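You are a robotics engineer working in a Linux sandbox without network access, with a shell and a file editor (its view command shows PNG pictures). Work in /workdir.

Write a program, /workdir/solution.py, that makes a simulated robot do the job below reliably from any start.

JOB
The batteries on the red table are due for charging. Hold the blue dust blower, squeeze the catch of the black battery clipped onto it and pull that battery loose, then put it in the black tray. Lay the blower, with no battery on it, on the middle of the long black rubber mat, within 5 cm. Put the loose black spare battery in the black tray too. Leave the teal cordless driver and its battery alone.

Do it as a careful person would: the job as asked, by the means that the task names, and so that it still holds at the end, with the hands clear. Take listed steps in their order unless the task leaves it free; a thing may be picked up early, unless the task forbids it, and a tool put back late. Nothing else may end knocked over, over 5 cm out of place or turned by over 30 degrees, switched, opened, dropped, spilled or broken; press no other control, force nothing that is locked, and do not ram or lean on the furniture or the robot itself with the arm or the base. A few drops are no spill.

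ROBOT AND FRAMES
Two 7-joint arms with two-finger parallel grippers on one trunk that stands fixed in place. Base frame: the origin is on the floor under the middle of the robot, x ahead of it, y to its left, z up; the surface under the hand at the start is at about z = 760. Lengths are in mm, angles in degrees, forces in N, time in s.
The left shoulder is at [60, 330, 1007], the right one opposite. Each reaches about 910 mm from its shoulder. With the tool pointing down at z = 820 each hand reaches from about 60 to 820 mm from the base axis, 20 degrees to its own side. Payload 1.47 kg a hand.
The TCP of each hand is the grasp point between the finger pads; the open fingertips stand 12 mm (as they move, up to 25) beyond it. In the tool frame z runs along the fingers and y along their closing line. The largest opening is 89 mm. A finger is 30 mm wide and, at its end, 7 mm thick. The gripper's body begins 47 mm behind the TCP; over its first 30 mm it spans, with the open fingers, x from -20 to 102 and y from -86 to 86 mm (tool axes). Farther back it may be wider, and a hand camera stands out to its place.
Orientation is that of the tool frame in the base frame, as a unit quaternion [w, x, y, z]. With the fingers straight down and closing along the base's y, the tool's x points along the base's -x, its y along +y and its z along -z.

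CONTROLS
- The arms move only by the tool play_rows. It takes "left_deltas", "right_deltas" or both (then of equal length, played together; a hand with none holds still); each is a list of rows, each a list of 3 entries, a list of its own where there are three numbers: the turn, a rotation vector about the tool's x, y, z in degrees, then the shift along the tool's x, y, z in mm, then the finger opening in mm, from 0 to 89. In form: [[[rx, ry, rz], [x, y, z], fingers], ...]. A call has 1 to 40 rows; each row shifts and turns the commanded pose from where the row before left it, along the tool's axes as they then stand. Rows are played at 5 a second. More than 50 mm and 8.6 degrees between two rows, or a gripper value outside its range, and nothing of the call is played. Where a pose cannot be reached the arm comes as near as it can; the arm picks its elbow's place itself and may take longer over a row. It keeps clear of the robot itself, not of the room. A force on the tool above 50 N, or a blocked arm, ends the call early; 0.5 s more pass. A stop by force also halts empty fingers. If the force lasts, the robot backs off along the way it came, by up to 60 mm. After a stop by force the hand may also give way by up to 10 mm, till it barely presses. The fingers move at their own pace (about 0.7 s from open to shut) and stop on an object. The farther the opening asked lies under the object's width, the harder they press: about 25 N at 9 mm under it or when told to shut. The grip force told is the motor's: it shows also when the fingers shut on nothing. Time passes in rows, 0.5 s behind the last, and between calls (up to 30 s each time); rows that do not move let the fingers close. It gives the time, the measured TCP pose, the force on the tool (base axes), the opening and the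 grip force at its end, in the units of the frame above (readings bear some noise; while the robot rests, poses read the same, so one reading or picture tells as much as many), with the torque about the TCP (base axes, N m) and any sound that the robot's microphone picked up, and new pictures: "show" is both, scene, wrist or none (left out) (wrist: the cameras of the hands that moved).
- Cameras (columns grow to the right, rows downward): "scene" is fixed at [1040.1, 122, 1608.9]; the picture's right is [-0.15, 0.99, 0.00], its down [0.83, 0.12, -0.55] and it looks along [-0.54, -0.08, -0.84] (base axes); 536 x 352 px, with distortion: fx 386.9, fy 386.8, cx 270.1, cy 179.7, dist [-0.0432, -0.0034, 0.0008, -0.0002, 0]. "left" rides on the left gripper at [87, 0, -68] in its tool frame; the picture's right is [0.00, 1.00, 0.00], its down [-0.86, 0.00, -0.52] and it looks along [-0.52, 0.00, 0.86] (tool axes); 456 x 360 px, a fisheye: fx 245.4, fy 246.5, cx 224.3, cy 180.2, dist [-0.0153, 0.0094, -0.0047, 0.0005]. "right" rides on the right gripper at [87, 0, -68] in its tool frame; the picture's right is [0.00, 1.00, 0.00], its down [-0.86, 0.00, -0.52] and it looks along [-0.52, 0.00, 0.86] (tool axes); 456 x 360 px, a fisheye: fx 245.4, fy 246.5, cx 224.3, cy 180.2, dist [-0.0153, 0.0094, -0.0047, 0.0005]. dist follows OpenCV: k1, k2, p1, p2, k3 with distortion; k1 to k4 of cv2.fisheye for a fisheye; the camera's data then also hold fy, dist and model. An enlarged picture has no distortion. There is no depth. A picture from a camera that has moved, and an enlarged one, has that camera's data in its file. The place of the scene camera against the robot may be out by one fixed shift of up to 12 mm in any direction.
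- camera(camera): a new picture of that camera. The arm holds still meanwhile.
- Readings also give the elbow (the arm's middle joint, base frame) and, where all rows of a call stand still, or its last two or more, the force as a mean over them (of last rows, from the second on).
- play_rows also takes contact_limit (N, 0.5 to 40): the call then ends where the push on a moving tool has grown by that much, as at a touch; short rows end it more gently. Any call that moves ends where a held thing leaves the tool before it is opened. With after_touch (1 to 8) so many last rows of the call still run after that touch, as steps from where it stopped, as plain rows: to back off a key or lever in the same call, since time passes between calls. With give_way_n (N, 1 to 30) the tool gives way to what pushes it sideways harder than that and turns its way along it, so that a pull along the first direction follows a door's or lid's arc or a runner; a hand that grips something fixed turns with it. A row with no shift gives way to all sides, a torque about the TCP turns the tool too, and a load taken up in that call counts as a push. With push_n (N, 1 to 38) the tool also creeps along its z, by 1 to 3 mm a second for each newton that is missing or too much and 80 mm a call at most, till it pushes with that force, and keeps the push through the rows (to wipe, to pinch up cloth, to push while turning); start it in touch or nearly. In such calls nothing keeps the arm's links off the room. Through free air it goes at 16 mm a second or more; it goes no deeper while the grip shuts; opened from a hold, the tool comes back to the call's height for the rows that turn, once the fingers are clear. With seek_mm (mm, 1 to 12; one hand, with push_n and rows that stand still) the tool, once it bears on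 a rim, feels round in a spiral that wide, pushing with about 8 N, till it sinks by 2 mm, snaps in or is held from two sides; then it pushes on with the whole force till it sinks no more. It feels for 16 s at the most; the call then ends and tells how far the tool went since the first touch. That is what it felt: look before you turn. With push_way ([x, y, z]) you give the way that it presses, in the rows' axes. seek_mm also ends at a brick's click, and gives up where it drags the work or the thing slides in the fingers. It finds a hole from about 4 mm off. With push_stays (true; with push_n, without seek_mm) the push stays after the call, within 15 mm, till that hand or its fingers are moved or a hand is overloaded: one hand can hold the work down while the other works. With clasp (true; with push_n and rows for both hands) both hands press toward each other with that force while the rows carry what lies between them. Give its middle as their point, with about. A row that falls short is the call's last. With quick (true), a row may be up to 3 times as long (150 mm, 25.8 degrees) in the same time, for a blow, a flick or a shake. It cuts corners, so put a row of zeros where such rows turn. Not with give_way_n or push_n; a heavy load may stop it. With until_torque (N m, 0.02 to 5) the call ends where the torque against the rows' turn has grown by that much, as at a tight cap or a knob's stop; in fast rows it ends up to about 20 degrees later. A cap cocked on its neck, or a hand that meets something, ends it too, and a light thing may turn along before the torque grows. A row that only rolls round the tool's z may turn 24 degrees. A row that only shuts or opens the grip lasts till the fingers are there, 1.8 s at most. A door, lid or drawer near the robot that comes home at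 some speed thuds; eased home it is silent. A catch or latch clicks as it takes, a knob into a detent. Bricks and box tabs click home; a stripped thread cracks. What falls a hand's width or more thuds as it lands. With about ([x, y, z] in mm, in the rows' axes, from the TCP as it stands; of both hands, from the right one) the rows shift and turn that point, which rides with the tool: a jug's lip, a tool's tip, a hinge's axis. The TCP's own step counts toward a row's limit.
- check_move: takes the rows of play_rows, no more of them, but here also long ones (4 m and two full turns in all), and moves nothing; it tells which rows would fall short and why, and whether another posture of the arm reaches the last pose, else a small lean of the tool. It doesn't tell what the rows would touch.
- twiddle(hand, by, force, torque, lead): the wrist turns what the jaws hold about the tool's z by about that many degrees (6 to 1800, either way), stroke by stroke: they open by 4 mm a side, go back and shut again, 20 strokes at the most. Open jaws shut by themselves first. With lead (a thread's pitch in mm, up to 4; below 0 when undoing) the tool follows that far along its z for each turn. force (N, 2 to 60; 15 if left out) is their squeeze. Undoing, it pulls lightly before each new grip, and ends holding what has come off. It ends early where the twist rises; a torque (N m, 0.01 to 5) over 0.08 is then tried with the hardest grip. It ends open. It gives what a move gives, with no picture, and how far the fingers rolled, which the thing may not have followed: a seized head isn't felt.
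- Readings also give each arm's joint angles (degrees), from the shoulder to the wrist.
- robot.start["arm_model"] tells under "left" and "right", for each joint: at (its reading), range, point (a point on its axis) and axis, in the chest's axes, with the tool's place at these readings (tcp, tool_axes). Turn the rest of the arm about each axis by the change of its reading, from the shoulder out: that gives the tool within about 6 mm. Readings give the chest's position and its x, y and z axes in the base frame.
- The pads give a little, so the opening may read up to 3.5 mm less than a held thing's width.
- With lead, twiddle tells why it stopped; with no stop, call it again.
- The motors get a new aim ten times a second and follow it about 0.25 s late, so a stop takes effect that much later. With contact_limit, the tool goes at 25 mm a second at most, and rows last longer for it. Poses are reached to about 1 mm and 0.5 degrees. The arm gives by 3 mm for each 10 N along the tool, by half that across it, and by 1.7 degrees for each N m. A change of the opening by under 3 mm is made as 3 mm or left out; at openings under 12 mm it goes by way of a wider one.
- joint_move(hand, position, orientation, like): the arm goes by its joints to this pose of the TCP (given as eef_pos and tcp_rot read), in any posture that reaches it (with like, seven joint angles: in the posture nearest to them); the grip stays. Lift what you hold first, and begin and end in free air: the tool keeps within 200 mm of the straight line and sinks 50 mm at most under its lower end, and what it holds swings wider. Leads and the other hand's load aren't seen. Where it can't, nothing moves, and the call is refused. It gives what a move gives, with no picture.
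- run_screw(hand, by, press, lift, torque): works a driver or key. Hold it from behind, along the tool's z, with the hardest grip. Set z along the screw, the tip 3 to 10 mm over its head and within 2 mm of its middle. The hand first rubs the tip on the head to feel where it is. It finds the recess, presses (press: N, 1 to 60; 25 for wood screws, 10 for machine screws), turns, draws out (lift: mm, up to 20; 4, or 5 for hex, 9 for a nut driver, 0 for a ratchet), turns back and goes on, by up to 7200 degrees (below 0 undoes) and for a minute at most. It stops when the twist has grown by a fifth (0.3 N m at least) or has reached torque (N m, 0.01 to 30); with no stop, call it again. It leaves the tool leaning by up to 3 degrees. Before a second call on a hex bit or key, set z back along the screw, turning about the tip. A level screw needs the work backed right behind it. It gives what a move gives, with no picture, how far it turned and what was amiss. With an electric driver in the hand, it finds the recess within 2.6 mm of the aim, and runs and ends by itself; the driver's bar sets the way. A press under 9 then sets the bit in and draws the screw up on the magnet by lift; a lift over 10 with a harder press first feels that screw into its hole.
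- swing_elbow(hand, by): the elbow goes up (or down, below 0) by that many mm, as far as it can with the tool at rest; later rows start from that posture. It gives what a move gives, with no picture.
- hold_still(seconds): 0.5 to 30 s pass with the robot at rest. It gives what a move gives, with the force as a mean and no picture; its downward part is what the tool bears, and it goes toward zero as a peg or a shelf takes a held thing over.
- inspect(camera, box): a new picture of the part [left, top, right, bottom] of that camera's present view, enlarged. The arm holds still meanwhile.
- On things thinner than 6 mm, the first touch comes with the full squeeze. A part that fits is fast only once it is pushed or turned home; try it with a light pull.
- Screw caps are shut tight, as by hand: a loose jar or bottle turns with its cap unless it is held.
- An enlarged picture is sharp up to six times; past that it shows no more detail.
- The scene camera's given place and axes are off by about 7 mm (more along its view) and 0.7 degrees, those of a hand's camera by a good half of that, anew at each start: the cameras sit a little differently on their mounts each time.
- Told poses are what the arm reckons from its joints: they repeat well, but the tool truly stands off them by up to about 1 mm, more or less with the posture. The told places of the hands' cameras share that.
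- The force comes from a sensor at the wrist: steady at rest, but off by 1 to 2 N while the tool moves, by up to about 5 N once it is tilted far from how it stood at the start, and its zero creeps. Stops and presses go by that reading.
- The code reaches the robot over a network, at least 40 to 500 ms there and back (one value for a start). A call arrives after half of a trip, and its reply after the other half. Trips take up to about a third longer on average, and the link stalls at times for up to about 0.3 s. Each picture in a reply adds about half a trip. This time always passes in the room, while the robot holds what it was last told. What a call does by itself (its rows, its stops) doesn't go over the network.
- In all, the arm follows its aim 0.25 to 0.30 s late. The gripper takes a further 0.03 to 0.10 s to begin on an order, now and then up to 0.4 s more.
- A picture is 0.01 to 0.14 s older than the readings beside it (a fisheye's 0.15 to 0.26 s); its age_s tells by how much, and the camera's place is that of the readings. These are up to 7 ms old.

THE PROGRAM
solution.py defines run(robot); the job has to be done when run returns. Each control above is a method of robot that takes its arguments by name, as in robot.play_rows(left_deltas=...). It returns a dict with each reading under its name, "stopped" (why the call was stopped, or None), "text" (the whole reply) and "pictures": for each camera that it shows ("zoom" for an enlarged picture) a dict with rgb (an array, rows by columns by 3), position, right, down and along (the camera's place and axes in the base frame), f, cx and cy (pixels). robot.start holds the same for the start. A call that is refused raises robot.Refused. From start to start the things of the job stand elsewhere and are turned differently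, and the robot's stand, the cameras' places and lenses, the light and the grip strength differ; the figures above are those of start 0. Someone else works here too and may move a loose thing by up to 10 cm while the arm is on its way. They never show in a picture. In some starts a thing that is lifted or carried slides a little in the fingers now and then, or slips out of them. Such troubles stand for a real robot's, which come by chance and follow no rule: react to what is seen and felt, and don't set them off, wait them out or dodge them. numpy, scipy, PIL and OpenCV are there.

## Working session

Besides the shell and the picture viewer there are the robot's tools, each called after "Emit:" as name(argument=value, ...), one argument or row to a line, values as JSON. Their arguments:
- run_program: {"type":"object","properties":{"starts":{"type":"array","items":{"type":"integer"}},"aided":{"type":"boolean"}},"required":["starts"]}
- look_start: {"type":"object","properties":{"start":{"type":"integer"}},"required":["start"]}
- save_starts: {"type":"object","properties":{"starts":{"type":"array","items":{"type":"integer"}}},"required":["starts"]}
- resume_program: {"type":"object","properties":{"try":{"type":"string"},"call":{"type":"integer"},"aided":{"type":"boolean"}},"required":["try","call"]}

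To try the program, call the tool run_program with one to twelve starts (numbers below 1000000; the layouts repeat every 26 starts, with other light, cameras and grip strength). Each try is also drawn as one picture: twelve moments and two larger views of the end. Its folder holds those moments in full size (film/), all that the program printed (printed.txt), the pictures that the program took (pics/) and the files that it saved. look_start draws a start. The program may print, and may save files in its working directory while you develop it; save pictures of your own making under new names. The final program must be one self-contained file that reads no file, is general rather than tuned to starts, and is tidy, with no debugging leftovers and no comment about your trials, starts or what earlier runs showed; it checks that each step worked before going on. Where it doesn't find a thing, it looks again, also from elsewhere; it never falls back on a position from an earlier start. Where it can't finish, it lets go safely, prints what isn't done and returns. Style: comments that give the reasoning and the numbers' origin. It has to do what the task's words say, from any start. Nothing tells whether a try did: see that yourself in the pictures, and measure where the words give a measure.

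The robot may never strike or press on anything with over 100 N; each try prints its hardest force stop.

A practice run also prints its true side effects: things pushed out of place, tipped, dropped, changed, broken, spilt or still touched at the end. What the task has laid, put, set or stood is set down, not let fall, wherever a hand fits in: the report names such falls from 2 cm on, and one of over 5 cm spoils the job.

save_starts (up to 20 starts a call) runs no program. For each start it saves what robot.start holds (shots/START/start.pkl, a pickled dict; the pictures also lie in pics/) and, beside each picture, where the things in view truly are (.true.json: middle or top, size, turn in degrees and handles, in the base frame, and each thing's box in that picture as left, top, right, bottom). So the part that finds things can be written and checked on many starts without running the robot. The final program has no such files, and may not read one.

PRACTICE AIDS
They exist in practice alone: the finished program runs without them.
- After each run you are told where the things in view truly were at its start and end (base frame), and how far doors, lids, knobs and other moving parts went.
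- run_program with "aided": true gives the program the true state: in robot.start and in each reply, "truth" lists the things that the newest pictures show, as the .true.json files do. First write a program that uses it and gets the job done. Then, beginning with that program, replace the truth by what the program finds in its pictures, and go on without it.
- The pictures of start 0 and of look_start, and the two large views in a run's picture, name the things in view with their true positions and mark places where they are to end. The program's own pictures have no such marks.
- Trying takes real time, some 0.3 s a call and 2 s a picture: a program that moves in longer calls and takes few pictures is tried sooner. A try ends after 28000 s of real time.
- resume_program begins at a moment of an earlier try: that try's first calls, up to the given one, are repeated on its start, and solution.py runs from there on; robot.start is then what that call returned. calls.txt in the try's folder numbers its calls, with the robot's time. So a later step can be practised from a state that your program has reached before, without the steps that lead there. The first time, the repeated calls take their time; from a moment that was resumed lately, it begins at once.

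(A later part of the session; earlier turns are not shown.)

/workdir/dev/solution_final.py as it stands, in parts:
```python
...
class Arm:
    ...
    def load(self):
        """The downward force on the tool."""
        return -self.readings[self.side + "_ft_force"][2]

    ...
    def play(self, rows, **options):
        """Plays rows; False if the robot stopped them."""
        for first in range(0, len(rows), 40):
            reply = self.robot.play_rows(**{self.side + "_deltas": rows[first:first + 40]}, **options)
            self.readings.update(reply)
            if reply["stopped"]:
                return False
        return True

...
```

View /workdir/dev/m.png

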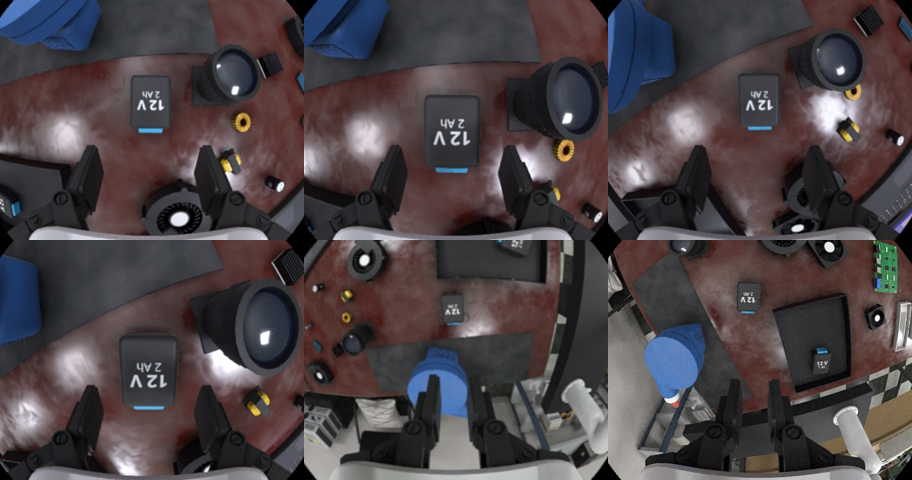

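```bash
cd /workdir; python - <<'E'
import glob,json,os
for s in (5203,5208,5214,5215,5219):
    out=[]
    for f in sorted(glob.glob(f'runs/029_start{s}/pics/*.json'))[3:]:
        p=json.load(open(f))['position']; h='L' if 'left' in f else 'R'
        out.append(h+'^' if p[2]>1190 else '%s(%d,%d,%d)'%(h,*p))
    print(s,' '.join(out))
E
sed -n '72,100p' runs/034_start7812/calls.txt | cut -d' ' -f1,2,4 | sed 's/play_rows/p/' | tr '\n' ';'; echo; sed -n '60,72p' runs/034_start7812/calls.txt | cut -d' ' -f1,2,4 | sed 's/play_rows/p/' | tr '\n' ';'
cat > solution.py <<'E'
def run(robot):
    s = robot.start
    print(s.get("stopped"), s["right_eef_pos"], "gap", s["right_finger_gap"], "grip", s["right_grasp_force"], s["right_ft_force"])
    for t in s.get("truth") or []:
        if t["name"] == "spare battery pack": print(t["centre"], t["tilt"])
E
```

```text
5203 L^ R^ R^ L(536,-3,884) R^ R(545,41,1134) R(543,74,1079) R(413,-189,1189) L^ R^ R^ R(680,-46,987) R(696,-38,925) L^ R^ R^ R(499,-44,981) R(543,-30,934) R^ L^ R^ R^
5208 L^ R^ R^ L(588,-4,885) L(373,-33,885) R^ R(588,38,1134) R(586,74,1079) R(452,-189,1189) L^ R^ R^ R(544,8,968) R(548,10,902) R(553,7,1158) L^ R^ R^ R(497,-8,988) R(515,5,924) R(570,-249,1177) L^ R^ R^
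5214 L^ R^ R^ L(582,101,885) R^ R(596,142,1136) R(593,175,1079) R(459,-89,1190) L^ R^ R^ R(711,69,989) R(731,82,929) L^ R^ R^ R(689,60,987) R(694,76,925) R(596,-115,1177) L^ R^ R^
5215 L^ R^ R^ L(532,52,884) R^ R(549,90,1135) R(542,125,1079) R(409,-139,1189) L^ R^ R^ R(543,4,966) R(544,6,904) R(548,-17,1157) L^ R^ R^ R(544,-5,967) R(547,-1,904) R(570,-159,1157) L^ R^ R^
5219 L^ R^ R^ L(532,50,884) R^ R(542,91,1134) R(538,124,1080) R(406,-135,1188) L^ R^ R^ R(524,6,968) R(525,9,903) R(462,-12,967) R(459,-11,903) R(567,-173,1157) L^ R^ R^
72 195.2 p;73 198.4 p;74 200.9 p;75 201.2 camera;76 204.3 p;77 206.4 joint_move;78 208.2 joint_move;79 208.3 camera;80 212.9 joint_move;81 215.5 joint_move;82 215.7 camera;83 221.1 joint_move;84 221.3 camera;85 225.7 joint_move;86 227.0 p;87 236.2 p;88 236.4 camera;89 240.2 p;90 240.4 camera;91 242.7 p;92 245.7 p;93 247.6 p;94 249.1 p;95 252.9 p;96 264.7 p;97 272.3 p;98 273.9 p;99 277.0 p;100 279.1 p;
60 162.4 camera;61 167.1 joint_move;62 168.5 p;63 177.6 p;64 177.8 camera;65 181.4 p;66 181.6 camera;67 184.0 p;68 186.1 p;69 187.7 p;70 189.2 p;71 193.2 p;72 195.2 p;
```

Emit:
resume_program(
  try="034_start7815",
  call=74,
  aided=true,
)

```text
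start 7815: the program ran to its end; ended at 191 s after 0 calls; force stops 0; side effects: spare pack is still touched; picture: runs/036_start7815/film.png
truly, at the start (base frame, mm): dust blower middle [650.0, 214.0, 836.0], turned -98.0 degrees; blower battery pack middle [700.0, 171.0, 926.0], turned -98.0 degrees; ticket tray top [420.0, -170.0, 763.0], turned -90.0 degrees; rubber bench mat middle [535.0, 165.0, 761.0], turned -86.0 degrees; spare battery pack middle [458.0, -7.0, 777.0], turned -82.0 degrees; ticket tray middle [420.0, -170.0, 777.0], turned -90.0 degrees; spare battery pack release catch middle [494.0, -2.0, 778.0], turned to -0.0 degrees (shut 0.0, open 14.0); dust blower trigger middle [700.0, 254.0, 836.0], slid to -0.0 (shut 0.0, open 5.0); blower battery pack release catch middle [737.0, 166.0, 927.0], turned to -0.0 degrees (shut 0.0, open 14.0); axial fan middle [460.0, -370.0, 771.0], turned -75.0 degrees
truly, at the end (base frame, mm): dust blower middle [520.0, 182.0, 836.0], turned -104.0 degrees; blower battery pack middle [374.0, -172.0, 780.0], turned -104.0 degrees; ticket tray top [420.0, -170.0, 763.0], turned -90.0 degrees; rubber bench mat middle [536.0, 165.0, 761.0], turned -86.0 degrees; spare battery pack middle [457.0, -5.0, 787.0], turned -81.0 degrees; spare battery pack release catch middle [494.0, 0.0, 788.0], turned to -0.0 degrees (shut 0.0, open 14.0); ticket tray middle [420.0, -170.0, 777.0], turned -90.0 degrees; blower battery pack release catch middle [410.0, -181.0, 781.0], turned to -0.0 degrees (shut 0.0, open 14.0); dust blower trigger middle [574.0, 217.0, 836.0], slid to -0.0 (shut 0.0, open 5.0); lamp blower middle [723.0, -154.0, 777.0], turned -50.0 degrees; projection lens middle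 [770.0, 45.0, 802.0], turned -90.0 degrees; axial fan middle [670.0, -251.0, 771.0], turned -70.0 degrees; transformer middle [800.0, -70.0, 773.0], turned -60.0 degrees; ring choke middle [820.0, -10.0, 766.0], turned -90.0 degrees; axial fan middle [460.0, -370.0, 771.0], turned -75.0 degrees; heat sink middle [890.0, 90.0, 771.0], turned 24.0 degrees
truly, parts that move: spare battery pack release catch turns from 0 (shut) to 14 (open) degrees: -0 at the start, -0 to -0 on the way, -0 at the end; dust blower trigger slides from 0 (shut) to 5 (open) mm: -0 at the start, -0 to -0 on the way, -0 at the end; blower battery pack release catch turns from 0 (shut) to 14 (open) degrees: -0 at the start, -0 to 12.7 on the way, -0 at the end
None [459.3, -4.5, 800.4] gap 52.0 grip 24.1 [-0.2, -0.2, -1.9]
[457.0, -5.0, 787.0] 0
```

```bash
cd /workdir; cp dev/solution_final.py solution.py; cmp solution.py runs/034_start7825/solution.py && echo restored
```

```text
restored
```

Emit:
run_program(
  starts=[91000,91001,91002,91003,91004,91006,91007,91009,91010,91013,91014,91019],
)

```text
start 91000: the program ran to its end; ended at 261 s after 86 calls; force stops 0; side effects: none; picture: runs/037_start91000/film.png
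truly, at the start (base frame, mm): dust blower middle [700.0, 214.0, 836.0], turned -98.0 degrees; blower battery pack middle [750.0, 171.0, 926.0], turned -98.0 degrees; ticket tray top [470.0, -170.0, 763.0], turned -90.0 degrees; rubber bench mat middle [585.0, 165.0, 761.0], turned -86.0 degrees; spare battery pack middle [623.0, -22.0, 777.0], turned -6.0 degrees; ticket tray middle [470.0, -170.0, 777.0], turned -90.0 degrees; spare battery pack release catch middle [627.0, 14.0, 778.0], turned to -0.0 degrees (shut 0.0, open 14.0); axial fan middle [510.0, -370.0, 771.0], turned -75.0 degrees
truly, at the end (base frame, mm): dust blower middle [573.0, 180.0, 836.0], turned -104.0 degrees; blower battery pack middle [417.0, -175.0, 780.0], turned -104.0 degrees; ticket tray top [470.0, -170.0, 763.0], turned -90.0 degrees; rubber bench mat middle [586.0, 166.0, 761.0], turned -86.0 degrees; spare battery pack middle [528.0, -172.0, 780.0], turned 82.0 degrees; axial fan middle [510.0, -370.0, 771.0], turned -75.0 degrees; loose lamp door middle [450.0, -503.0, 770.0], turned -94.0 degrees; dust blower trigger middle [627.0, 215.0, 836.0], slid to -0.0 (shut 0.0, open 5.0); blower battery pack release catch middle [453.0, -183.0, 781.0], turned to -0.0 degrees (shut 0.0, open 14.0); spare battery pack release catch middle [492.0, -167.0, 781.0], turned to -0.0 degrees (shut 0.0, open 14.0); ticket tray middle [470.0, -170.0, 777.0], turned -90.0 degrees; white lamp carton middle [450.0, -630.0, 788.0], turned -94.0 degrees; main board middle [650.0, -440.0, 767.0], turned -10.0 degrees
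truly, parts that move: spare battery pack release catch turns from 0 (shut) to 14 (open) degrees: -0 at the start, -0 to -0 on the way, -0 at the end; blower battery pack release catch turns from 0 (shut) to 14 (open) degrees: -0 at the start, -0 to 12.9 on the way, -0 at the end; dust blower trigger slides from 0 (shut) to 5 (open) mm: -0 at the start, -0 to -0 on the way, -0 at the end

start 91001: the program ran to its end; ended at 256 s after 86 calls; force stops 0; side effects: none; picture: runs/037_start91001/film.png
truly, at the start (base frame, mm): dust blower middle [650.0, 214.0, 836.0], turned -98.0 degrees; blower battery pack middle [700.0, 171.0, 926.0], turned -98.0 degrees; ticket tray top [420.0, -170.0, 763.0], turned -90.0 degrees; rubber bench mat middle [535.0, 165.0, 761.0], turned -86.0 degrees; spare battery pack middle [596.0, -20.0, 777.0], turned -84.0 degrees; ticket tray middle [420.0, -170.0, 777.0], turned -90.0 degrees; dust blower trigger middle [700.0, 254.0, 836.0], slid to -0.0 (shut 0.0, open 5.0); blower battery pack release catch middle [737.0, 166.0, 927.0], turned to -0.0 degrees (shut 0.0, open 14.0); spare battery pack release catch middle [633.0, -16.0, 778.0], turned to -0.0 degrees (shut 0.0, open 14.0); axial fan middle [460.0, -370.0, 771.0], turned -75.0 degrees
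truly, at the end (base frame, mm): dust blower middle [521.0, 185.0, 836.0], turned -103.0 degrees; blower battery pack middle [372.0, -176.0, 780.0], turned -104.0 degrees; ticket tray top [420.0, -170.0, 763.0], turned -90.0 degrees; rubber bench mat middle [536.0, 165.0, 761.0], turned -86.0 degrees; spare battery pack middle [481.0, -173.0, 780.0], turned -84.0 degrees; axial fan middle [460.0, -370.0, 771.0], turned -75.0 degrees; dust blower trigger middle [575.0, 220.0, 836.0], slid to -0.0 (shut 0.0, open 5.0); loose lamp door middle [400.0, -503.0, 770.0], turned -94.0 degrees; blower battery pack release catch middle [408.0, -185.0, 781.0], turned to -0.0 degrees (shut 0.0, open 14.0); main board middle [600.0, -440.0, 767.0], turned -10.0 degrees; spare battery pack release catch middle [517.0, -169.0, 781.0], turned to -0.0 degrees (shut 0.0, open 14.0); ticket tray middle [420.0, -170.0, 777.0], turned -90.0 degrees; white lamp carton middle [400.0, -630.0, 788.0], turned -94.0 degrees
truly, parts that move: dust blower trigger slides from 0 (shut) to 5 (open) mm: -0 at the start, -0 to -0 on the way, -0 at the end; blower battery pack release catch turns from 0 (shut) to 14 (open) degrees: -0 at the start, -0 to 12.8 on the way, -0 at the end; spare battery pack release catch turns from 0 (shut) to 14 (open) degrees: -0 at the start, -0 to -0 on the way, -0 at the end

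start 91002: the program ran to its end; ended at 225 s after 86 calls; force stops 0; side effects: none; picture: runs/037_start91002/film.png
truly, at the start (base frame, mm): dust blower middle [700.0, 214.0, 836.0], turned -98.0 degrees; blower battery pack middle [750.0, 171.0, 926.0], turned -98.0 degrees; ticket tray top [470.0, -170.0, 763.0], turned -90.0 degrees; rubber bench mat middle [585.0, 165.0, 761.0], turned -86.0 degrees; spare battery pack middle [568.0, -13.0, 777.0], turned 1.0 degrees; ticket tray middle [470.0, -170.0, 777.0], turned -90.0 degrees; spare battery pack release catch middle [567.0, 24.0, 778.0], turned to -0.0 degrees (shut 0.0, open 14.0); axial fan middle [510.0, -370.0, 771.0], turned -75.0 degrees
truly, at the end (base frame, mm): dust blower middle [566.0, 181.0, 836.0], turned -103.0 degrees; blower battery pack middle [422.0, -171.0, 780.0], turned -104.0 degrees; ticket tray top [470.0, -170.0, 763.0], turned -90.0 degrees; rubber bench mat middle [586.0, 165.0, 761.0], turned -86.0 degrees; spare battery pack middle [534.0, -168.0, 780.0], turned 90.0 degrees; axial fan middle [510.0, -370.0, 771.0], turned -75.0 degrees; dust blower trigger middle [619.0, 217.0, 836.0], slid to -0.0 (shut 0.0, open 5.0); loose lamp door middle [450.0, -503.0, 770.0], turned -94.0 degrees; blower battery pack release catch middle [458.0, -180.0, 781.0], turned to -0.0 degrees (shut 0.0, open 14.0); spare battery pack release catch middle [497.0, -168.0, 781.0], turned to -0.0 degrees (shut 0.0, open 14.0); ticket tray middle [470.0, -170.0, 777.0], turned -90.0 degrees; white lamp carton middle [450.0, -630.0, 788.0], turned -94.0 degrees; main board middle [650.0, -440.0, 767.0], turned -10.0 degrees
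truly, parts that move: spare battery pack release catch turns from 0 (shut) to 14 (open) degrees: -0 at the start, -0 to -0 on the way, -0 at the end; blower battery pack release catch turns from 0 (shut) to 14 (open) degrees: -0 at the start, -0 to 13.1 on the way, -0 at the end; dust blower trigger slides from 0 (shut) to 5 (open) mm: -0 at the start, -0 to -0 on the way, -0 at the end

start 91003: the program ran to its end; ended at 231 s after 86 calls; force stops 0; side effects: none; picture: runs/037_start91003/film.png
truly, at the start (base frame, mm): dust blower middle [650.0, 164.0, 836.0], turned -98.0 degrees; blower battery pack middle [700.0, 121.0, 926.0], turned -98.0 degrees; ticket tray top [420.0, -220.0, 763.0], turned -90.0 degrees; rubber bench mat middle [535.0, 115.0, 761.0], turned -86.0 degrees; spare battery pack middle [648.0, -60.0, 777.0], turned -66.0 degrees; blower battery pack release catch middle [737.0, 116.0, 927.0], turned to -0.0 degrees (shut 0.0, open 14.0); dust blower trigger middle [700.0, 204.0, 836.0], slid to -0.0 (shut 0.0, open 5.0); ticket tray middle [420.0, -220.0, 777.0], turned -90.0 degrees
truly, at the end (base frame, mm): dust blower middle [515.0, 135.0, 836.0], turned -106.0 degrees; blower battery pack middle [370.0, -215.0, 780.0], turned -106.0 degrees; ticket tray top [420.0, -220.0, 763.0], turned -90.0 degrees; rubber bench mat middle [535.0, 115.0, 761.0], turned -86.0 degrees; spare battery pack middle [483.0, -214.0, 780.0], turned -97.0 degrees; axial fan middle [460.0, -420.0, 771.0], turned -75.0 degrees; blower battery pack release catch middle [405.0, -225.0, 781.0], turned to -0.0 degrees (shut 0.0, open 14.0); dust blower trigger middle [570.0, 168.0, 836.0], slid to -0.0 (shut 0.0, open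 5.0); spare battery pack release catch middle [519.0, -218.0, 781.0], turned to -0.0 degrees (shut 0.0, open 14.0); ticket tray middle [420.0, -220.0, 777.0], turned -90.0 degrees; loose lamp door middle [400.0, -553.0, 770.0], turned -94.0 degrees; main board middle [600.0, -490.0, 767.0], turned -10.0 degrees
truly, parts that move: blower battery pack release catch turns from 0 (shut) to 14 (open) degrees: -0 at the start, -0 to 14 on the way, -0 at the end; dust blower trigger slides from 0 (shut) to 5 (open) mm: -0 at the start, -0 to -0 on the way, -0 at the end; spare battery pack release catch turns from 0 (shut) to 14 (open) degrees: -0 at the start, -0 to -0 on the way, -0 at the end

start 91004: the program ran to its end; ended at 245 s after 87 calls; force stops 0; side effects: none; picture: runs/037_start91004/film.png
truly, at the start (base frame, mm): dust blower middle [650.0, 214.0, 836.0], turned -98.0 degrees; blower battery pack middle [700.0, 171.0, 926.0], turned -98.0 degrees; ticket tray top [420.0, -170.0, 763.0], turned -90.0 degrees; rubber bench mat middle [535.0, 165.0, 761.0], turned -86.0 degrees; spare battery pack middle [624.0, -24.0, 777.0], turned 71.0 degrees; ticket tray middle [420.0, -170.0, 777.0], turned -90.0 degrees; blower battery pack release catch middle [737.0, 166.0, 927.0], turned to -0.0 degrees (shut 0.0, open 14.0); dust blower trigger middle [700.0, 254.0, 836.0], slid to -0.0 (shut 0.0, open 5.0); spare battery pack release catch middle [589.0, -12.0, 778.0], turned to -0.0 degrees (shut 0.0, open 14.0); axial fan middle [460.0, -370.0, 771.0], turned -75.0 degrees
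truly, at the end (base frame, mm): dust blower middle [515.0, 183.0, 836.0], turned -104.0 degrees; blower battery pack middle [371.0, -171.0, 780.0], turned -105.0 degrees; ticket tray top [420.0, -170.0, 763.0], turned -90.0 degrees; rubber bench mat middle [536.0, 166.0, 761.0], turned -86.0 degrees; spare battery pack middle [483.0, -169.0, 780.0], turned 86.0 degrees; dust blower trigger middle [569.0, 218.0, 836.0], slid to -0.0 (shut 0.0, open 5.0); axial fan middle [460.0, -370.0, 771.0], turned -75.0 degrees; loose lamp door middle [400.0, -503.0, 770.0], turned -94.0 degrees; blower battery pack release catch middle [406.0, -181.0, 781.0], turned to -0.0 degrees (shut 0.0, open 14.0); main board middle [600.0, -440.0, 767.0], turned -10.0 degrees; spare battery pack release catch middle [447.0, -167.0, 781.0], turned to -0.0 degrees (shut 0.0, open 14.0); ticket tray middle [420.0, -170.0, 777.0], turned -90.0 degrees; white lamp carton middle [400.0, -630.0, 788.0], turned -94.0 degrees
truly, parts that move: blower battery pack release catch turns from 0 (shut) to 14 (open) degrees: -0 at the start, -0 to 13.4 on the way, -0 at the end; dust blower trigger slides from 0 (shut) to 5 (open) mm: -0 at the start, -0 to -0 on the way, -0 at the end; spare battery pack release catch turns from 0 (shut) to 14 (open) degrees: -0 at the start, -0 to -0 on the way, -0 at the end

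start 91006: the program ran to its end; ended at 281 s after 110 calls; force stops 0; side effects: none; picture: runs/037_start91006/film.png
truly, at the start (base frame, mm): dust blower middle [700.0, 264.0, 836.0], turned -98.0 degrees; blower battery pack middle [750.0, 221.0, 926.0], turned -98.0 degrees; ticket tray top [470.0, -120.0, 763.0], turned -90.0 degrees; rubber bench mat middle [585.0, 215.0, 761.0], turned -86.0 degrees; spare battery pack middle [536.0, 41.0, 777.0], turned 174.0 degrees; ticket tray middle [470.0, -120.0, 777.0], turned -90.0 degrees; spare battery pack release catch middle [532.0, 4.0, 778.0], turned to -0.0 degrees (shut 0.0, open 14.0); axial fan middle [510.0, -320.0, 771.0], turned -75.0 degrees
truly, at the end (base frame, mm): dust blower middle [567.0, 234.0, 836.0], turned -103.0 degrees; blower battery pack middle [426.0, -122.0, 780.0], turned -104.0 degrees; ticket tray top [470.0, -120.0, 763.0], turned -90.0 degrees; rubber bench mat middle [585.0, 215.0, 761.0], turned -86.0 degrees; spare battery pack middle [541.0, -144.0, 780.0], turned 99.0 degrees; dust blower trigger middle [620.0, 269.0, 836.0], slid to -0.0 (shut 0.0, open 5.0); axial fan middle [510.0, -320.0, 771.0], turned -75.0 degrees; loose lamp door middle [450.0, -453.0, 770.0], turned -94.0 degrees; white lamp carton middle [450.0, -580.0, 788.0], turned -94.0 degrees; spare battery pack release catch middle [504.0, -149.0, 781.0], turned to -0.0 degrees (shut 0.0, open 14.0); main board middle [650.0, -390.0, 767.0], turned -10.0 degrees; blower battery pack release catch middle [462.0, -130.0, 781.0], turned to -0.0 degrees (shut 0.0, open 14.0)
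truly, parts that move: spare battery pack release catch turns from 0 (shut) to 14 (open) degrees: -0 at the start, -0 to -0 on the way, -0 at the end; blower battery pack release catch turns from 0 (shut) to 14 (open) degrees: -0 at the start, -0 to 13.6 on the way, -0 at the end; dust blower trigger slides from 0 (shut) to 5 (open) mm: -0 at the start, -0 to -0 on the way, -0 at the end

start 91007: the program ran to its end; ended at 229 s after 86 calls; force stops 0; side effects: none; picture: runs/037_start91007/film.png
truly, at the start (base frame, mm): dust blower middle [750.0, 214.0, 836.0], turned -98.0 degrees; blower battery pack middle [800.0, 171.0, 926.0], turned -98.0 degrees; ticket tray top [520.0, -170.0, 763.0], turned -90.0 degrees; rubber bench mat middle [635.0, 165.0, 761.0], turned -86.0 degrees; spare battery pack middle [727.0, 15.0, 777.0], turned 56.0 degrees; ticket tray middle [520.0, -170.0, 777.0], turned -90.0 degrees; axial fan middle [560.0, -370.0, 771.0], turned -75.0 degrees
truly, at the end (base frame, mm): dust blower middle [617.0, 181.0, 836.0], turned -103.0 degrees; blower battery pack middle [475.0, -173.0, 780.0], turned -103.0 degrees; ticket tray top [520.0, -170.0, 763.0], turned -90.0 degrees; rubber bench mat middle [636.0, 165.0, 761.0], turned -86.0 degrees; spare battery pack middle [584.0, -170.0, 780.0], turned 85.0 degrees; axial fan middle [560.0, -370.0, 771.0], turned -75.0 degrees; loose lamp door middle [500.0, -503.0, 770.0], turned -94.0 degrees; blower battery pack release catch middle [511.0, -181.0, 781.0], turned to -0.0 degrees (shut 0.0, open 14.0); dust blower trigger middle [670.0, 217.0, 836.0], slid to -0.0 (shut 0.0, open 5.0); spare battery pack release catch middle [548.0, -167.0, 781.0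], turned to -0.0 degrees (shut 0.0, open 14.0); ticket tray middle [520.0, -170.0, 777.0], turned -90.0 degrees; white lamp carton middle [500.0, -630.0, 788.0], turned -94.0 degrees
truly, parts that move: blower battery pack release catch turns from 0 (shut) to 14 (open) degrees: -0 at the start, -0 to 12.8 on the way, -0 at the end; dust blower trigger slides from 0 (shut) to 5 (open) mm: -0 at the start, -0 to -0 on the way, -0 at the end; spare battery pack release catch turns from 0 (shut) to 14 (open) degrees: -0 at the start, -0 to -0 on the way, -0 at the end

start 91009: the program ran to its end; ended at 225 s after 87 calls; force stops 0; side effects: none; picture: runs/037_start91009/film.png
truly, at the start (base frame, mm): dust blower middle [650.0, 214.0, 836.0], turned -98.0 degrees; blower battery pack middle [700.0, 171.0, 926.0], turned -98.0 degrees; ticket tray top [420.0, -170.0, 763.0], turned -90.0 degrees; rubber bench mat middle [535.0, 165.0, 761.0], turned -86.0 degrees; spare battery pack middle [540.0, -15.0, 777.0], turned 119.0 degrees; blower battery pack release catch middle [737.0, 166.0, 927.0], turned to -0.0 degrees (shut 0.0, open 14.0); dust blower trigger middle [700.0, 254.0, 836.0], slid to -0.0 (shut 0.0, open 5.0); spare battery pack release catch middle [508.0, -33.0, 778.0], turned to -0.0 degrees (shut 0.0, open 14.0); ticket tray middle [420.0, -170.0, 777.0], turned -90.0 degrees
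truly, at the end (base frame, mm): dust blower middle [521.0, 182.0, 836.0], turned -104.0 degrees; blower battery pack middle [374.0, -171.0, 780.0], turned -105.0 degrees; ticket tray top [420.0, -170.0, 763.0], turned -90.0 degrees; rubber bench mat middle [537.0, 165.0, 761.0], turned -86.0 degrees; spare battery pack middle [484.0, -170.0, 780.0], turned 90.0 degrees; axial fan middle [460.0, -370.0, 771.0], turned -75.0 degrees; dust blower trigger middle [575.0, 217.0, 836.0], slid to -0.0 (shut 0.0, open 5.0); loose lamp door middle [400.0, -503.0, 770.0], turned -94.0 degrees; blower battery pack release catch middle [409.0, -180.0, 781.0], turned to -0.0 degrees (shut 0.0, open 14.0); spare battery pack release catch middle [447.0, -170.0, 781.0], turned to -0.0 degrees (shut 0.0, open 14.0); main board middle [600.0, -440.0, 767.0], turned -10.0 degrees; ticket tray middle [420.0, -170.0, 777.0], turned -90.0 degrees; white lamp carton middle [400.0, -630.0, 788.0], turned -94.0 degrees
truly, parts that move: blower battery pack release catch turns from 0 (shut) to 14 (open) degrees: -0 at the start, -0 to 12.2 on the way, -0 at the end; dust blower trigger slides from 0 (shut) to 5 (open) mm: -0 at the start, -0 to -0 on the way, -0 at the end; spare battery pack release catch turns from 0 (shut) to 14 (open) degrees: -0 at the start, -0 to -0 on the way, -0 at the end

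start 91010: the program ran to its end; ended at 230 s after 86 calls; force stops 0; side effects: none; picture: runs/037_start91010/film.png
truly, at the start (base frame, mm): dust blower middle [700.0, 214.0, 836.0], turned -98.0 degrees; blower battery pack middle [750.0, 171.0, 926.0], turned -98.0 degrees; ticket tray top [470.0, -170.0, 763.0], turned -90.0 degrees; rubber bench mat middle [585.0, 165.0, 761.0], turned -86.0 degrees; spare battery pack middle [712.0, 3.0, 777.0], turned 138.0 degrees; ticket tray middle [470.0, -170.0, 777.0], turned -90.0 degrees; spare battery pack release catch middle [688.0, -25.0, 778.0], turned to -0.0 degrees (shut 0.0, open 14.0)
truly, at the end (base frame, mm): dust blower middle [571.0, 183.0, 836.0], turned -104.0 degrees; blower battery pack middle [423.0, -171.0, 780.0], turned -104.0 degrees; ticket tray top [470.0, -170.0, 763.0], turned -90.0 degrees; rubber bench mat middle [587.0, 165.0, 761.0], turned -86.0 degrees; spare battery pack middle [531.0, -171.0, 780.0], turned 93.0 degrees; axial fan middle [510.0, -370.0, 771.0], turned -75.0 degrees; dust blower trigger middle [625.0, 218.0, 836.0], slid to -0.0 (shut 0.0, open 5.0); loose lamp door middle [450.0, -503.0, 770.0], turned -94.0 degrees; blower battery pack release catch middle [459.0, -180.0, 781.0], turned to -0.0 degrees (shut 0.0, open 14.0); spare battery pack release catch middle [495.0, -173.0, 781.0], turned to -0.0 degrees (shut 0.0, open 14.0); ticket tray middle [470.0, -170.0, 777.0], turned -90.0 degrees; white lamp carton middle [450.0, -630.0, 788.0], turned -94.0 degrees; main board middle [650.0, -440.0, 767.0], turned -10.0 degrees
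truly, parts that move: spare battery pack release catch turns from 0 (shut) to 14 (open) degrees: -0 at the start, -0 to -0 on the way, -0 at the end; blower battery pack release catch turns from 0 (shut) to 14 (open) degrees: -0 at the start, -0 to 12 on the way, -0 at the end; dust blower trigger slides from 0 (shut) to 5 (open) mm: -0 at the start, -0 to -0 on the way, -0 at the end

start 91013: the program ran to its end; ended at 226 s after 86 calls; force stops 0; side effects: none; picture: runs/037_start91013/film.png
truly, at the start (base frame, mm): dust blower middle [750.0, 264.0, 836.0], turned -98.0 degrees; blower battery pack middle [800.0, 221.0, 926.0], turned -98.0 degrees; ticket tray top [520.0, -120.0, 763.0], turned -90.0 degrees; rubber bench mat middle [635.0, 215.0, 761.0], turned -86.0 degrees; spare battery pack middle [786.0, 29.0, 777.0], turned 79.0 degrees; ticket tray middle [520.0, -120.0, 777.0], turned -90.0 degrees; axial fan middle [560.0, -320.0, 771.0], turned -75.0 degrees
truly, at the end (base frame, mm): dust blower middle [613.0, 232.0, 836.0], turned -102.0 degrees; blower battery pack middle [472.0, -118.0, 780.0], turned -102.0 degrees; ticket tray top [520.0, -120.0, 763.0], turned -90.0 degrees; rubber bench mat middle [636.0, 215.0, 761.0], turned -86.0 degrees; spare battery pack middle [585.0, -115.0, 780.0], turned 95.0 degrees; loose lamp door middle [500.0, -453.0, 770.0], turned -94.0 degrees; axial fan middle [560.0, -320.0, 771.0], turned -75.0 degrees; dust blower trigger middle [666.0, 269.0, 836.0], slid to -0.0 (shut 0.0, open 5.0); white lamp carton middle [500.0, -580.0, 788.0], turned -94.0 degrees
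truly, parts that move: blower battery pack release catch turns from 0 (shut) to 14 (open) degrees: -0 at the start, -0 to 13 on the way, -0 at the end; dust blower trigger slides from 0 (shut) to 5 (open) mm: -0 at the start, -0 to -0 on the way, -0 at the end; spare battery pack release catch turns from 0 (shut) to 14 (open) degrees: -0 at the start, -0 to -0 on the way, -0 at the end

start 91014: the program ran to its end; ended at 242 s after 86 calls; force stops 0; side effects: none; picture: runs/037_start91014/film.png
truly, at the start (base frame, mm): dust blower middle [700.0, 264.0, 836.0], turned -98.0 degrees; blower battery pack middle [750.0, 221.0, 926.0], turned -98.0 degrees; ticket tray top [470.0, -120.0, 763.0], turned -90.0 degrees; rubber bench mat middle [585.0, 215.0, 761.0], turned -86.0 degrees; spare battery pack middle [740.0, 25.0, 777.0], turned 163.0 degrees; ticket tray middle [470.0, -120.0, 777.0], turned -90.0 degrees; blower battery pack release catch middle [787.0, 216.0, 927.0], turned to -0.0 degrees (shut 0.0, open 14.0); dust blower trigger middle [750.0, 304.0, 836.0], slid to -0.0 (shut 0.0, open 5.0)
truly, at the end (base frame, mm): dust blower middle [566.0, 232.0, 836.0], turned -103.0 degrees; blower battery pack middle [421.0, -121.0, 780.0], turned -103.0 degrees; ticket tray top [470.0, -120.0, 763.0], turned -90.0 degrees; rubber bench mat middle [585.0, 215.0, 761.0], turned -86.0 degrees; spare battery pack middle [533.0, -120.0, 780.0], turned 87.0 degrees; dust blower trigger middle [619.0, 268.0, 836.0], slid to -0.0 (shut 0.0, open 5.0); axial fan middle [510.0, -320.0, 771.0], turned -75.0 degrees; loose lamp door middle [450.0, -453.0, 770.0], turned -94.0 degrees; white lamp carton middle [450.0, -580.0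, 788.0], turned -94.0 degrees; main board middle [650.0, -390.0, 767.0], turned -10.0 degrees; blower battery pack release catch middle [457.0, -129.0, 781.0], turned to -0.0 degrees (shut 0.0, open 14.0)
truly, parts that move: blower battery pack release catch turns from 0 (shut) to 14 (open) degrees: -0 at the start, -0 to 13.8 on the way, -0 at the end; dust blower trigger slides from 0 (shut) to 5 (open) mm: -0 at the start, -0 to -0 on the way, -0 at the end; spare battery pack release catch turns from 0 (shut) to 14 (open) degrees: -0 at the start, -0 to -0 on the way, -0 at the end

start 91019: the program ran to its end; ended at 244 s after 95 calls; force stops 0; side effects: none; picture: runs/037_start91019/film.png
truly, at the start (base frame, mm): dust blower middle [650.0, 214.0, 836.0], turned -98.0 degrees; blower battery pack middle [700.0, 171.0, 926.0], turned -98.0 degrees; ticket tray top [420.0, -170.0, 763.0], turned -90.0 degrees; rubber bench mat middle [535.0, 165.0, 761.0], turned -86.0 degrees; spare battery pack middle [439.0, 10.0, 777.0], turned 89.0 degrees; spare battery pack release catch middle [402.0, 11.0, 778.0], turned to -0.0 degrees (shut 0.0, open 14.0); ticket tray middle [420.0, -170.0, 777.0], turned -90.0 degrees; blower battery pack release catch middle [737.0, 166.0, 927.0], turned to -0.0 degrees (shut 0.0, open 14.0)
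truly, at the end (base frame, mm): dust blower middle [520.0, 182.0, 836.0], turned -104.0 degrees; blower battery pack middle [371.0, -171.0, 780.0], turned -104.0 degrees; ticket tray top [420.0, -170.0, 763.0], turned -90.0 degrees; rubber bench mat middle [535.0, 165.0, 761.0], turned -86.0 degrees; spare battery pack middle [484.0, -171.0, 780.0], turned 87.0 degrees; axial fan middle [460.0, -370.0, 771.0], turned -75.0 degrees; dust blower trigger middle [574.0, 217.0, 836.0], slid to -0.0 (shut 0.0, open 5.0); loose lamp door middle [400.0, -503.0, 770.0], turned -94.0 degrees; blower battery pack release catch middle [407.0, -180.0, 781.0], turned to -0.0 degrees (shut 0.0, open 14.0); spare battery pack release catch middle [447.0, -169.0, 781.0], turned to -0.0 degrees (shut 0.0, open 14.0); main board middle [600.0, -440.0, 767.0], turned -10.0 degrees; ticket tray middle [420.0, -170.0, 777.0], turned -90.0 degrees; white lamp carton middle [400.0, -630.0, 788.0], turned -94.0 degrees
truly, parts that move: spare battery pack release catch turns from 0 (shut) to 14 (open) degrees: -0 at the start, -0 to -0 on the way, -0 at the end; blower battery pack release catch turns from 0 (shut) to 14 (open) degrees: -0 at the start, -0 to 13.7 on the way, -0 at the end; dust blower trigger slides from 0 (shut) to 5 (open) mm: -0 at the start, -0 to -0 on the way, -0 at the end
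```

```bash
cd /workdir; cmp solution.py runs/037_start91019/solution.py && echo same; ls runs | tail -30; for s in 91006 91019; do echo == $s; cat runs/037_start$s/printed.txt | head -40; ls runs/037_start$s; done
```

```text
same
030_start5205
031_start5205
032_start5205
033_start5205
034_start7805
034_start7808
034_start7811
034_start7812
034_start7815
034_start7818
034_start7820
034_start7821
034_start7822
034_start7823
034_start7824
034_start7825
035_start7815
036_start7815
037_start91000
037_start91001
037_start91002
037_start91003
037_start91004
037_start91006
037_start91007
037_start91009
037_start91010
037_start91013
037_start91014
037_start91019
== 91006
calls.txt
film
film.png
pics
printed.txt
solution.py
== 91019
calls.txt
film
film.png
pics
printed.txt
solution.py
```

```bash
cd /workdir; for s in 91006 91019; do echo == $s; cut -c1-170 runs/037_start$s/calls.txt; done
```

```text
== 91006
1 2.5 s joint_move
2 5.4 s joint_move
3 5.5 s camera
4 11.6 s joint_move
5 14.0 s joint_move
6 14.0 s camera
7 18.5 s joint_move
8 18.6 s camera
9 23.2 s joint_move
10 26.6 s joint_move
11 27.8 s play_rows
12 36.6 s play_rows
13 36.6 s camera
14 39.0 s play_rows
15 42.2 s play_rows
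16 43.0 s play_rows
17 44.4 s play_rows
18 45.8 s play_rows
19 47.6 s play_rows
20 49.5 s play_rows
21 51.3 s play_rows
22 53.1 s play_rows
23 55.5 s play_rows
24 57.3 s joint_move
25 57.4 s camera
26 62.7 s play_rows
27 62.8 s camera
28 66.2 s play_rows
29 66.2 s camera
30 68.3 s play_rows
31 70.1 s play_rows
32 72.0 s play_rows
33 75.4 s play_rows
34 77.2 s play_rows
35 78.3 s play_rows
36 95.2 s play_rows
37 102.9 s play_rows
38 104.0 s play_rows
39 107.0 s play_rows
40 108.8 s play_rows
41 108.9 s camera
42 110.5 s play_rows
43 112.7 s play_rows
44 114.1 s play_rows
45 116.3 s play_rows
46 118.4 s play_rows
47 119.2 s play_rows
48 122.0 s play_rows
49 124.6 s play_rows
50 126.3 s joint_move
51 127.9 s play_rows
52 129.1 s play_rows
53 132.2 s joint_move
54 132.3 s camera
55 137.8 s joint_move
56 139.4 s joint_move
57 139.4 s camera
58 143.5 s joint_move
59 143.6 s camera
60 150.8 s joint_move
61 151.9 s play_rows
62 160.1 s play_rows
63 160.2 s camera
64 163.5 s play_rows
65 163.6 s camera
66 165.7 s play_rows
67 167.7 s play_rows
68 169.0 s play_rows
69 170.4 s play_rows
70 172.3 s play_rows
71 173.7 s play_rows
72 176.7 s play_rows
73 178.5 s play_rows
74 178.5 s camera
75 181.9 s play_rows
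76 187.1 s joint_move
77 189.3 s joint_move
78 189.3 s camera
79 194.6 s joint_move
80 197.0 s joint_move
81 197.0 s camera
82 201.5 s joint_move
83 201.6 s camera
84 209.6 s joint_move
85 210.7 s play_rows
86 218.9 s play_rows
87 219.0 s camera
88 222.3 s play_rows
89 222.4 s camera
90 224.5 s play_rows
91 226.5 s play_rows
92 227.8 s play_rows
93 229.2 s play_rows
94 232.5 s play_rows
95 240.4 s play_rows
96 247.8 s play_rows
97 249.0 s play_rows
98 252.0 s play_rows
99 253.8 s play_rows
100 253.8 s camera
101 255.3 s play_rows
102 261.4 s joint_move
103 262.7 s joint_move
104 262.8 s camera
105 267.5 s joint_move
106 269.9 s joint_move
107 269.9 s camera
108 275.7 s joint_move
109 275.8 s camera
110 280.5 s joint_move
== 91019
1 2.5 s joint_move
2 8.0 s joint_move
3 8.1 s camera
4 12.6 s joint_move
5 15.1 s joint_move
6 15.2 s camera
7 19.5 s joint_move
8 19.6 s camera
9 25.3 s joint_move
10 28.6 s joint_move
11 30.1 s play_rows
12 38.9 s play_rows
13 39.0 s camera
14 41.4 s play_rows
15 44.3 s play_rows
16 45.2 s play_rows
17 46.4 s play_rows
18 48.2 s play_rows
19 50.2 s play_rows
20 52.1 s play_rows
21 54.7 s play_rows
22 56.6 s play_rows
23 58.9 s play_rows
24 61.3 s joint_move
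25 61.4 s camera
26 67.0 s play_rows
27 67.1 s camera
28 70.5 s play_rows
29 70.6 s camera
30 72.8 s play_rows
31 74.6 s play_rows
32 76.1 s play_rows
33 79.5 s play_rows
34 81.4 s play_rows
35 82.5 s play_rows
36 99.6 s play_rows
37 107.2 s play_rows
38 108.5 s play_rows
39 111.5 s play_rows
40 113.4 s play_rows
41 113.5 s camera
42 115.3 s play_rows
43 116.7 s play_rows
44 118.2 s play_rows
45 120.4 s play_rows
46 121.9 s play_rows
47 123.7 s play_rows
48 126.5 s play_rows
49 129.2 s play_rows
50 130.9 s joint_move
51 132.6 s play_rows
52 133.8 s play_rows
53 136.7 s joint_move
54 136.8 s camera
55 141.1 s joint_move
56 143.5 s joint_move
57 143.7 s camera
58 148.1 s joint_move
59 148.2 s camera
60 154.4 s joint_move
61 155.6 s play_rows
62 163.9 s play_rows
63 164.0 s camera
64 167.4 s play_rows
65 167.5 s camera
66 171.3 s play_rows
67 173.4 s play_rows
68 174.6 s play_rows
69 176.1 s joint_move
70 177.3 s play_rows
71 185.5 s play_rows
72 185.6 s camera
73 189.1 s play_rows
74 189.2 s camera
75 191.4 s play_rows
76 193.3 s play_rows
77 194.8 s play_rows
78 196.2 s play_rows
79 199.6 s play_rows
80 207.0 s play_rows
81 214.5 s play_rows
82 215.8 s play_rows
83 218.8 s play_rows
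84 220.7 s play_rows
85 220.8 s camera
86 222.7 s play_rows
87 225.8 s joint_move
88 227.3 s joint_move
89 227.4 s camera
90 232.3 s joint_move
91 234.1 s joint_move
92 234.2 s camera
93 238.8 s joint_move
94 238.9 s camera
95 243.7 s joint_move
```

```bash
cd /workdir; for s in 91006 91019; do echo == $s; python3 - <<EOF
import json,glob
for f in sorted(glob.glob('runs/037_start$s/pics/*.json')):
    if f.endswith('.true.json'): continue
    d=json.load(open(f))
    p=d.get('position')
    print(f.split('/')[-1], [round(x) for x in p] if p else d.keys())
EOF
done; for d in runs/034_* runs/037_*; do echo $d $(wc -l < $d/calls.txt) $(wc -c < $d/printed.txt); done; grep -n "^def \|^class \|    def " solution.py
```

```text
== 91006
000_left.json [200, 660, 1232]
000_right.json [291, -102, 1166]
000_scene.json [1196, 105, 1662]
004_left.json [561, 337, 1218]
008_right.json [430, 26, 1216]
011_right.json [564, 10, 1217]
018_left.json [580, 101, 885]
033_right.json [599, 97, 1212]
036_right.json [596, 142, 1135]
038_right.json [592, 177, 1080]
055_right.json [460, -88, 1191]
071_left.json [560, 337, 1218]
075_right.json [429, 28, 1217]
077_right.json [564, 9, 1217]
083_right.json [531, -46, 968]
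085_right.json [527, -46, 902]
096_right.json [527, -48, 1156]
101_left.json [559, 338, 1218]
104_right.json [430, 26, 1217]
107_right.json [564, 8, 1218]
112_right.json [530, -45, 968]
114_right.json [527, -47, 903]
127_right.json [451, -156, 1158]
132_left.json [561, 334, 1218]
135_right.json [430, 25, 1217]
138_right.json [564, 8, 1218]
== 91019
000_left.json [287, 272, 1230]
000_right.json [292, -100, 1216]
000_scene.json [960, 432, 1509]
004_left.json [560, 337, 1218]
008_right.json [430, 26, 1217]
010_right.json [565, 9, 1216]
017_left.json [531, 50, 885]
032_right.json [552, 40, 1211]
035_right.json [545, 92, 1134]
037_right.json [544, 125, 1080]
054_right.json [406, -140, 1189]
070_left.json [560, 336, 1218]
073_right.json [431, 25, 1217]
076_right.json [564, 9, 1217]
081_right.json [527, 7, 968]
083_right.json [527, 10, 903]
092_right.json [616, -14, 968]
094_right.json [618, -16, 903]
108_right.json [572, -175, 1158]
112_left.json [560, 335, 1217]
116_right.json [429, 27, 1217]
118_right.json [565, 8, 1217]
runs/034_start7805 86 0
runs/034_start7808 86 0
runs/034_start7811 123 0
runs/034_start7812 111 0
runs/034_start7815 115 0
runs/034_start7818 99 0
runs/034_start7820 86 0
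runs/034_start7821 110 0
runs/034_start7822 86 0
runs/034_start7823 98 0
runs/034_start7824 86 0
runs/034_start7825 86 0
runs/037_start91000 86 0
runs/037_start91001 86 0
runs/037_start91002 86 0
runs/037_start91003 86 0
runs/037_start91004 87 0
runs/037_start91006 110 0
runs/037_start91007 86 0
runs/037_start91009 87 0
runs/037_start91010 86 0
runs/037_start91013 86 0
runs/037_start91014 86 0
runs/037_start91019 95 0
21:class Trouble(Exception):
27:class Pose(NamedTuple):
32:    def out(self, points):
36:    def into(self, points):
40:    def shifted(self, by):
43:    def back(self, distance):
47:    def at_height(self, z):
50:    def following(self, old, new):
55:    def heading(self):
59:def unit(v):
63:def turn(axis, degrees):
68:def axes(z, x):
75:def flattened(R):
81:def lean(R):
86:def level(x, y, z, heading):
90:def apart(a, b):
95:def ramp(value, zero, one):
99:def grid(*ticks):
103:def box(low, high, step=8):
109:def rod(a, b, radius, step=8):
119:def best_fit(score, start, spread, rounds=10, count=60):
159:def half_height(turns):
164:def fingertip(gap):
169:def jaw_parts(gap):
180:def hand_points(gap):
186:def tray_walls():
193:def draw_label():
209:def label_ink(points, blur):
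217:class View:
222:    def __init__(self, picture, tool, gap):
255:    def correct(self, offset):
261:    def pixels(self, points):
265:    def ray(self, pixel):
268:    def sample(self, points, *maps):
274:    def cover(self, pose, parts):
285:    def from_above(self, region, z, step, *maps):
292:def mount_error(views):
305:    def score(offsets):
319:def placed(points, places, turns):
324:def eye_in(view, places, turns):
330:def edge_points(*half):
339:def outline_of(view, half, places, turns, margin):
349:def sweep(picture, places, pattern, radius, headings, count):
364:def find_rectangle(view, half, hidden):
371:    def pattern(points):
375:    def score(rows):
388:def find_blower(view, guess=None):
393:    def total(row, values):
400:    def score(rows):
416:class Sighting(NamedTuple):
423:class BatteryFit:
431:    def __init__(self, view, place, floor):
438:    def signs(self, places, turns):
467:    def refine(self, guess, spread, tilt=0):
469:        def poses(rows):
478:    def confirm(self, guess):
492:def label_seeds(view, floor, region):
505:def catch_seeds(view, floor, region, known):
526:def distinct(sightings):
535:def find_batteries(view, floor, region):
537:    def confirmed(seeds):
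546:def battery_near(view, guess, floor, others=()):
558:def find_clutter(views, mat, known):
581:class Arm:
584:    def __init__(self, robot, readings, side):
600:    def pose(self):
606:    def joints(self):
610:    def gap(self):
614:    def load(self):
618:    def forward(self, joints):
629:    def solve(self, poses, postures):
646:    def postures(self, poses, choices=ELBOW_UP):
655:    def overhead(self, pose, posture):
665:    def play(self, rows, **options):
674:    def move(self, *poses, step=40, touch=None):
687:    def grip(self, opening):
691:    def lower(self):
695:    def let_off(self):
700:    def rise(self):
704:    def jump(self, pose, joints, splits=2):
718:    def travel(self, pose, postures=ELBOW_UP):
728:    def look(self):
736:    def body(self, joints):
761:class Grip(NamedTuple):
768:def pinch_pose(blower, angle):
773:def squeeze_grip(battery, tilt):
787:def loose_grips(battery):
813:def between(a, b, step):
821:def clearance(room, points, enough=25):
826:def crowding(room, grip, forearm):
838:class Job:
839:    def __init__(self, robot):
850:    def travel(self, arm, pose, postures=ELBOW_UP):
857:    def survey(self, count):
886:    def on_blower(self, view):
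893:    def room(self, without=None):
901:    def in_tray(self, battery):
908:    def hold_blower(self):
932:    def pinch(self, pose):
945:    def blower_sits_firm(self):
949:    def carry_blower(self, goal):
971:    def release_blower(self):
981:    def clear_blower(self):
990:    def lay_blower(self):
1004:    def close_in(self, arm, grip, battery):
1028:    def unclip(self):
1055:    def choose_grip(self, battery):
1070:    def lift(self, arm, unloaded):
1080:    def choose_slot(self, arm, battery, room):
1093:        def cost(i):
1100:    def carry_battery(self, arm, battery, slot, room):
1116:    def stow(self, arm, battery):
1144:    def see_tray(self, view):
1148:    def gather(self, count, last=None):
1175:    def take_battery_off(self):
1195:    def let_go(self):
1208:def run(robot):
```

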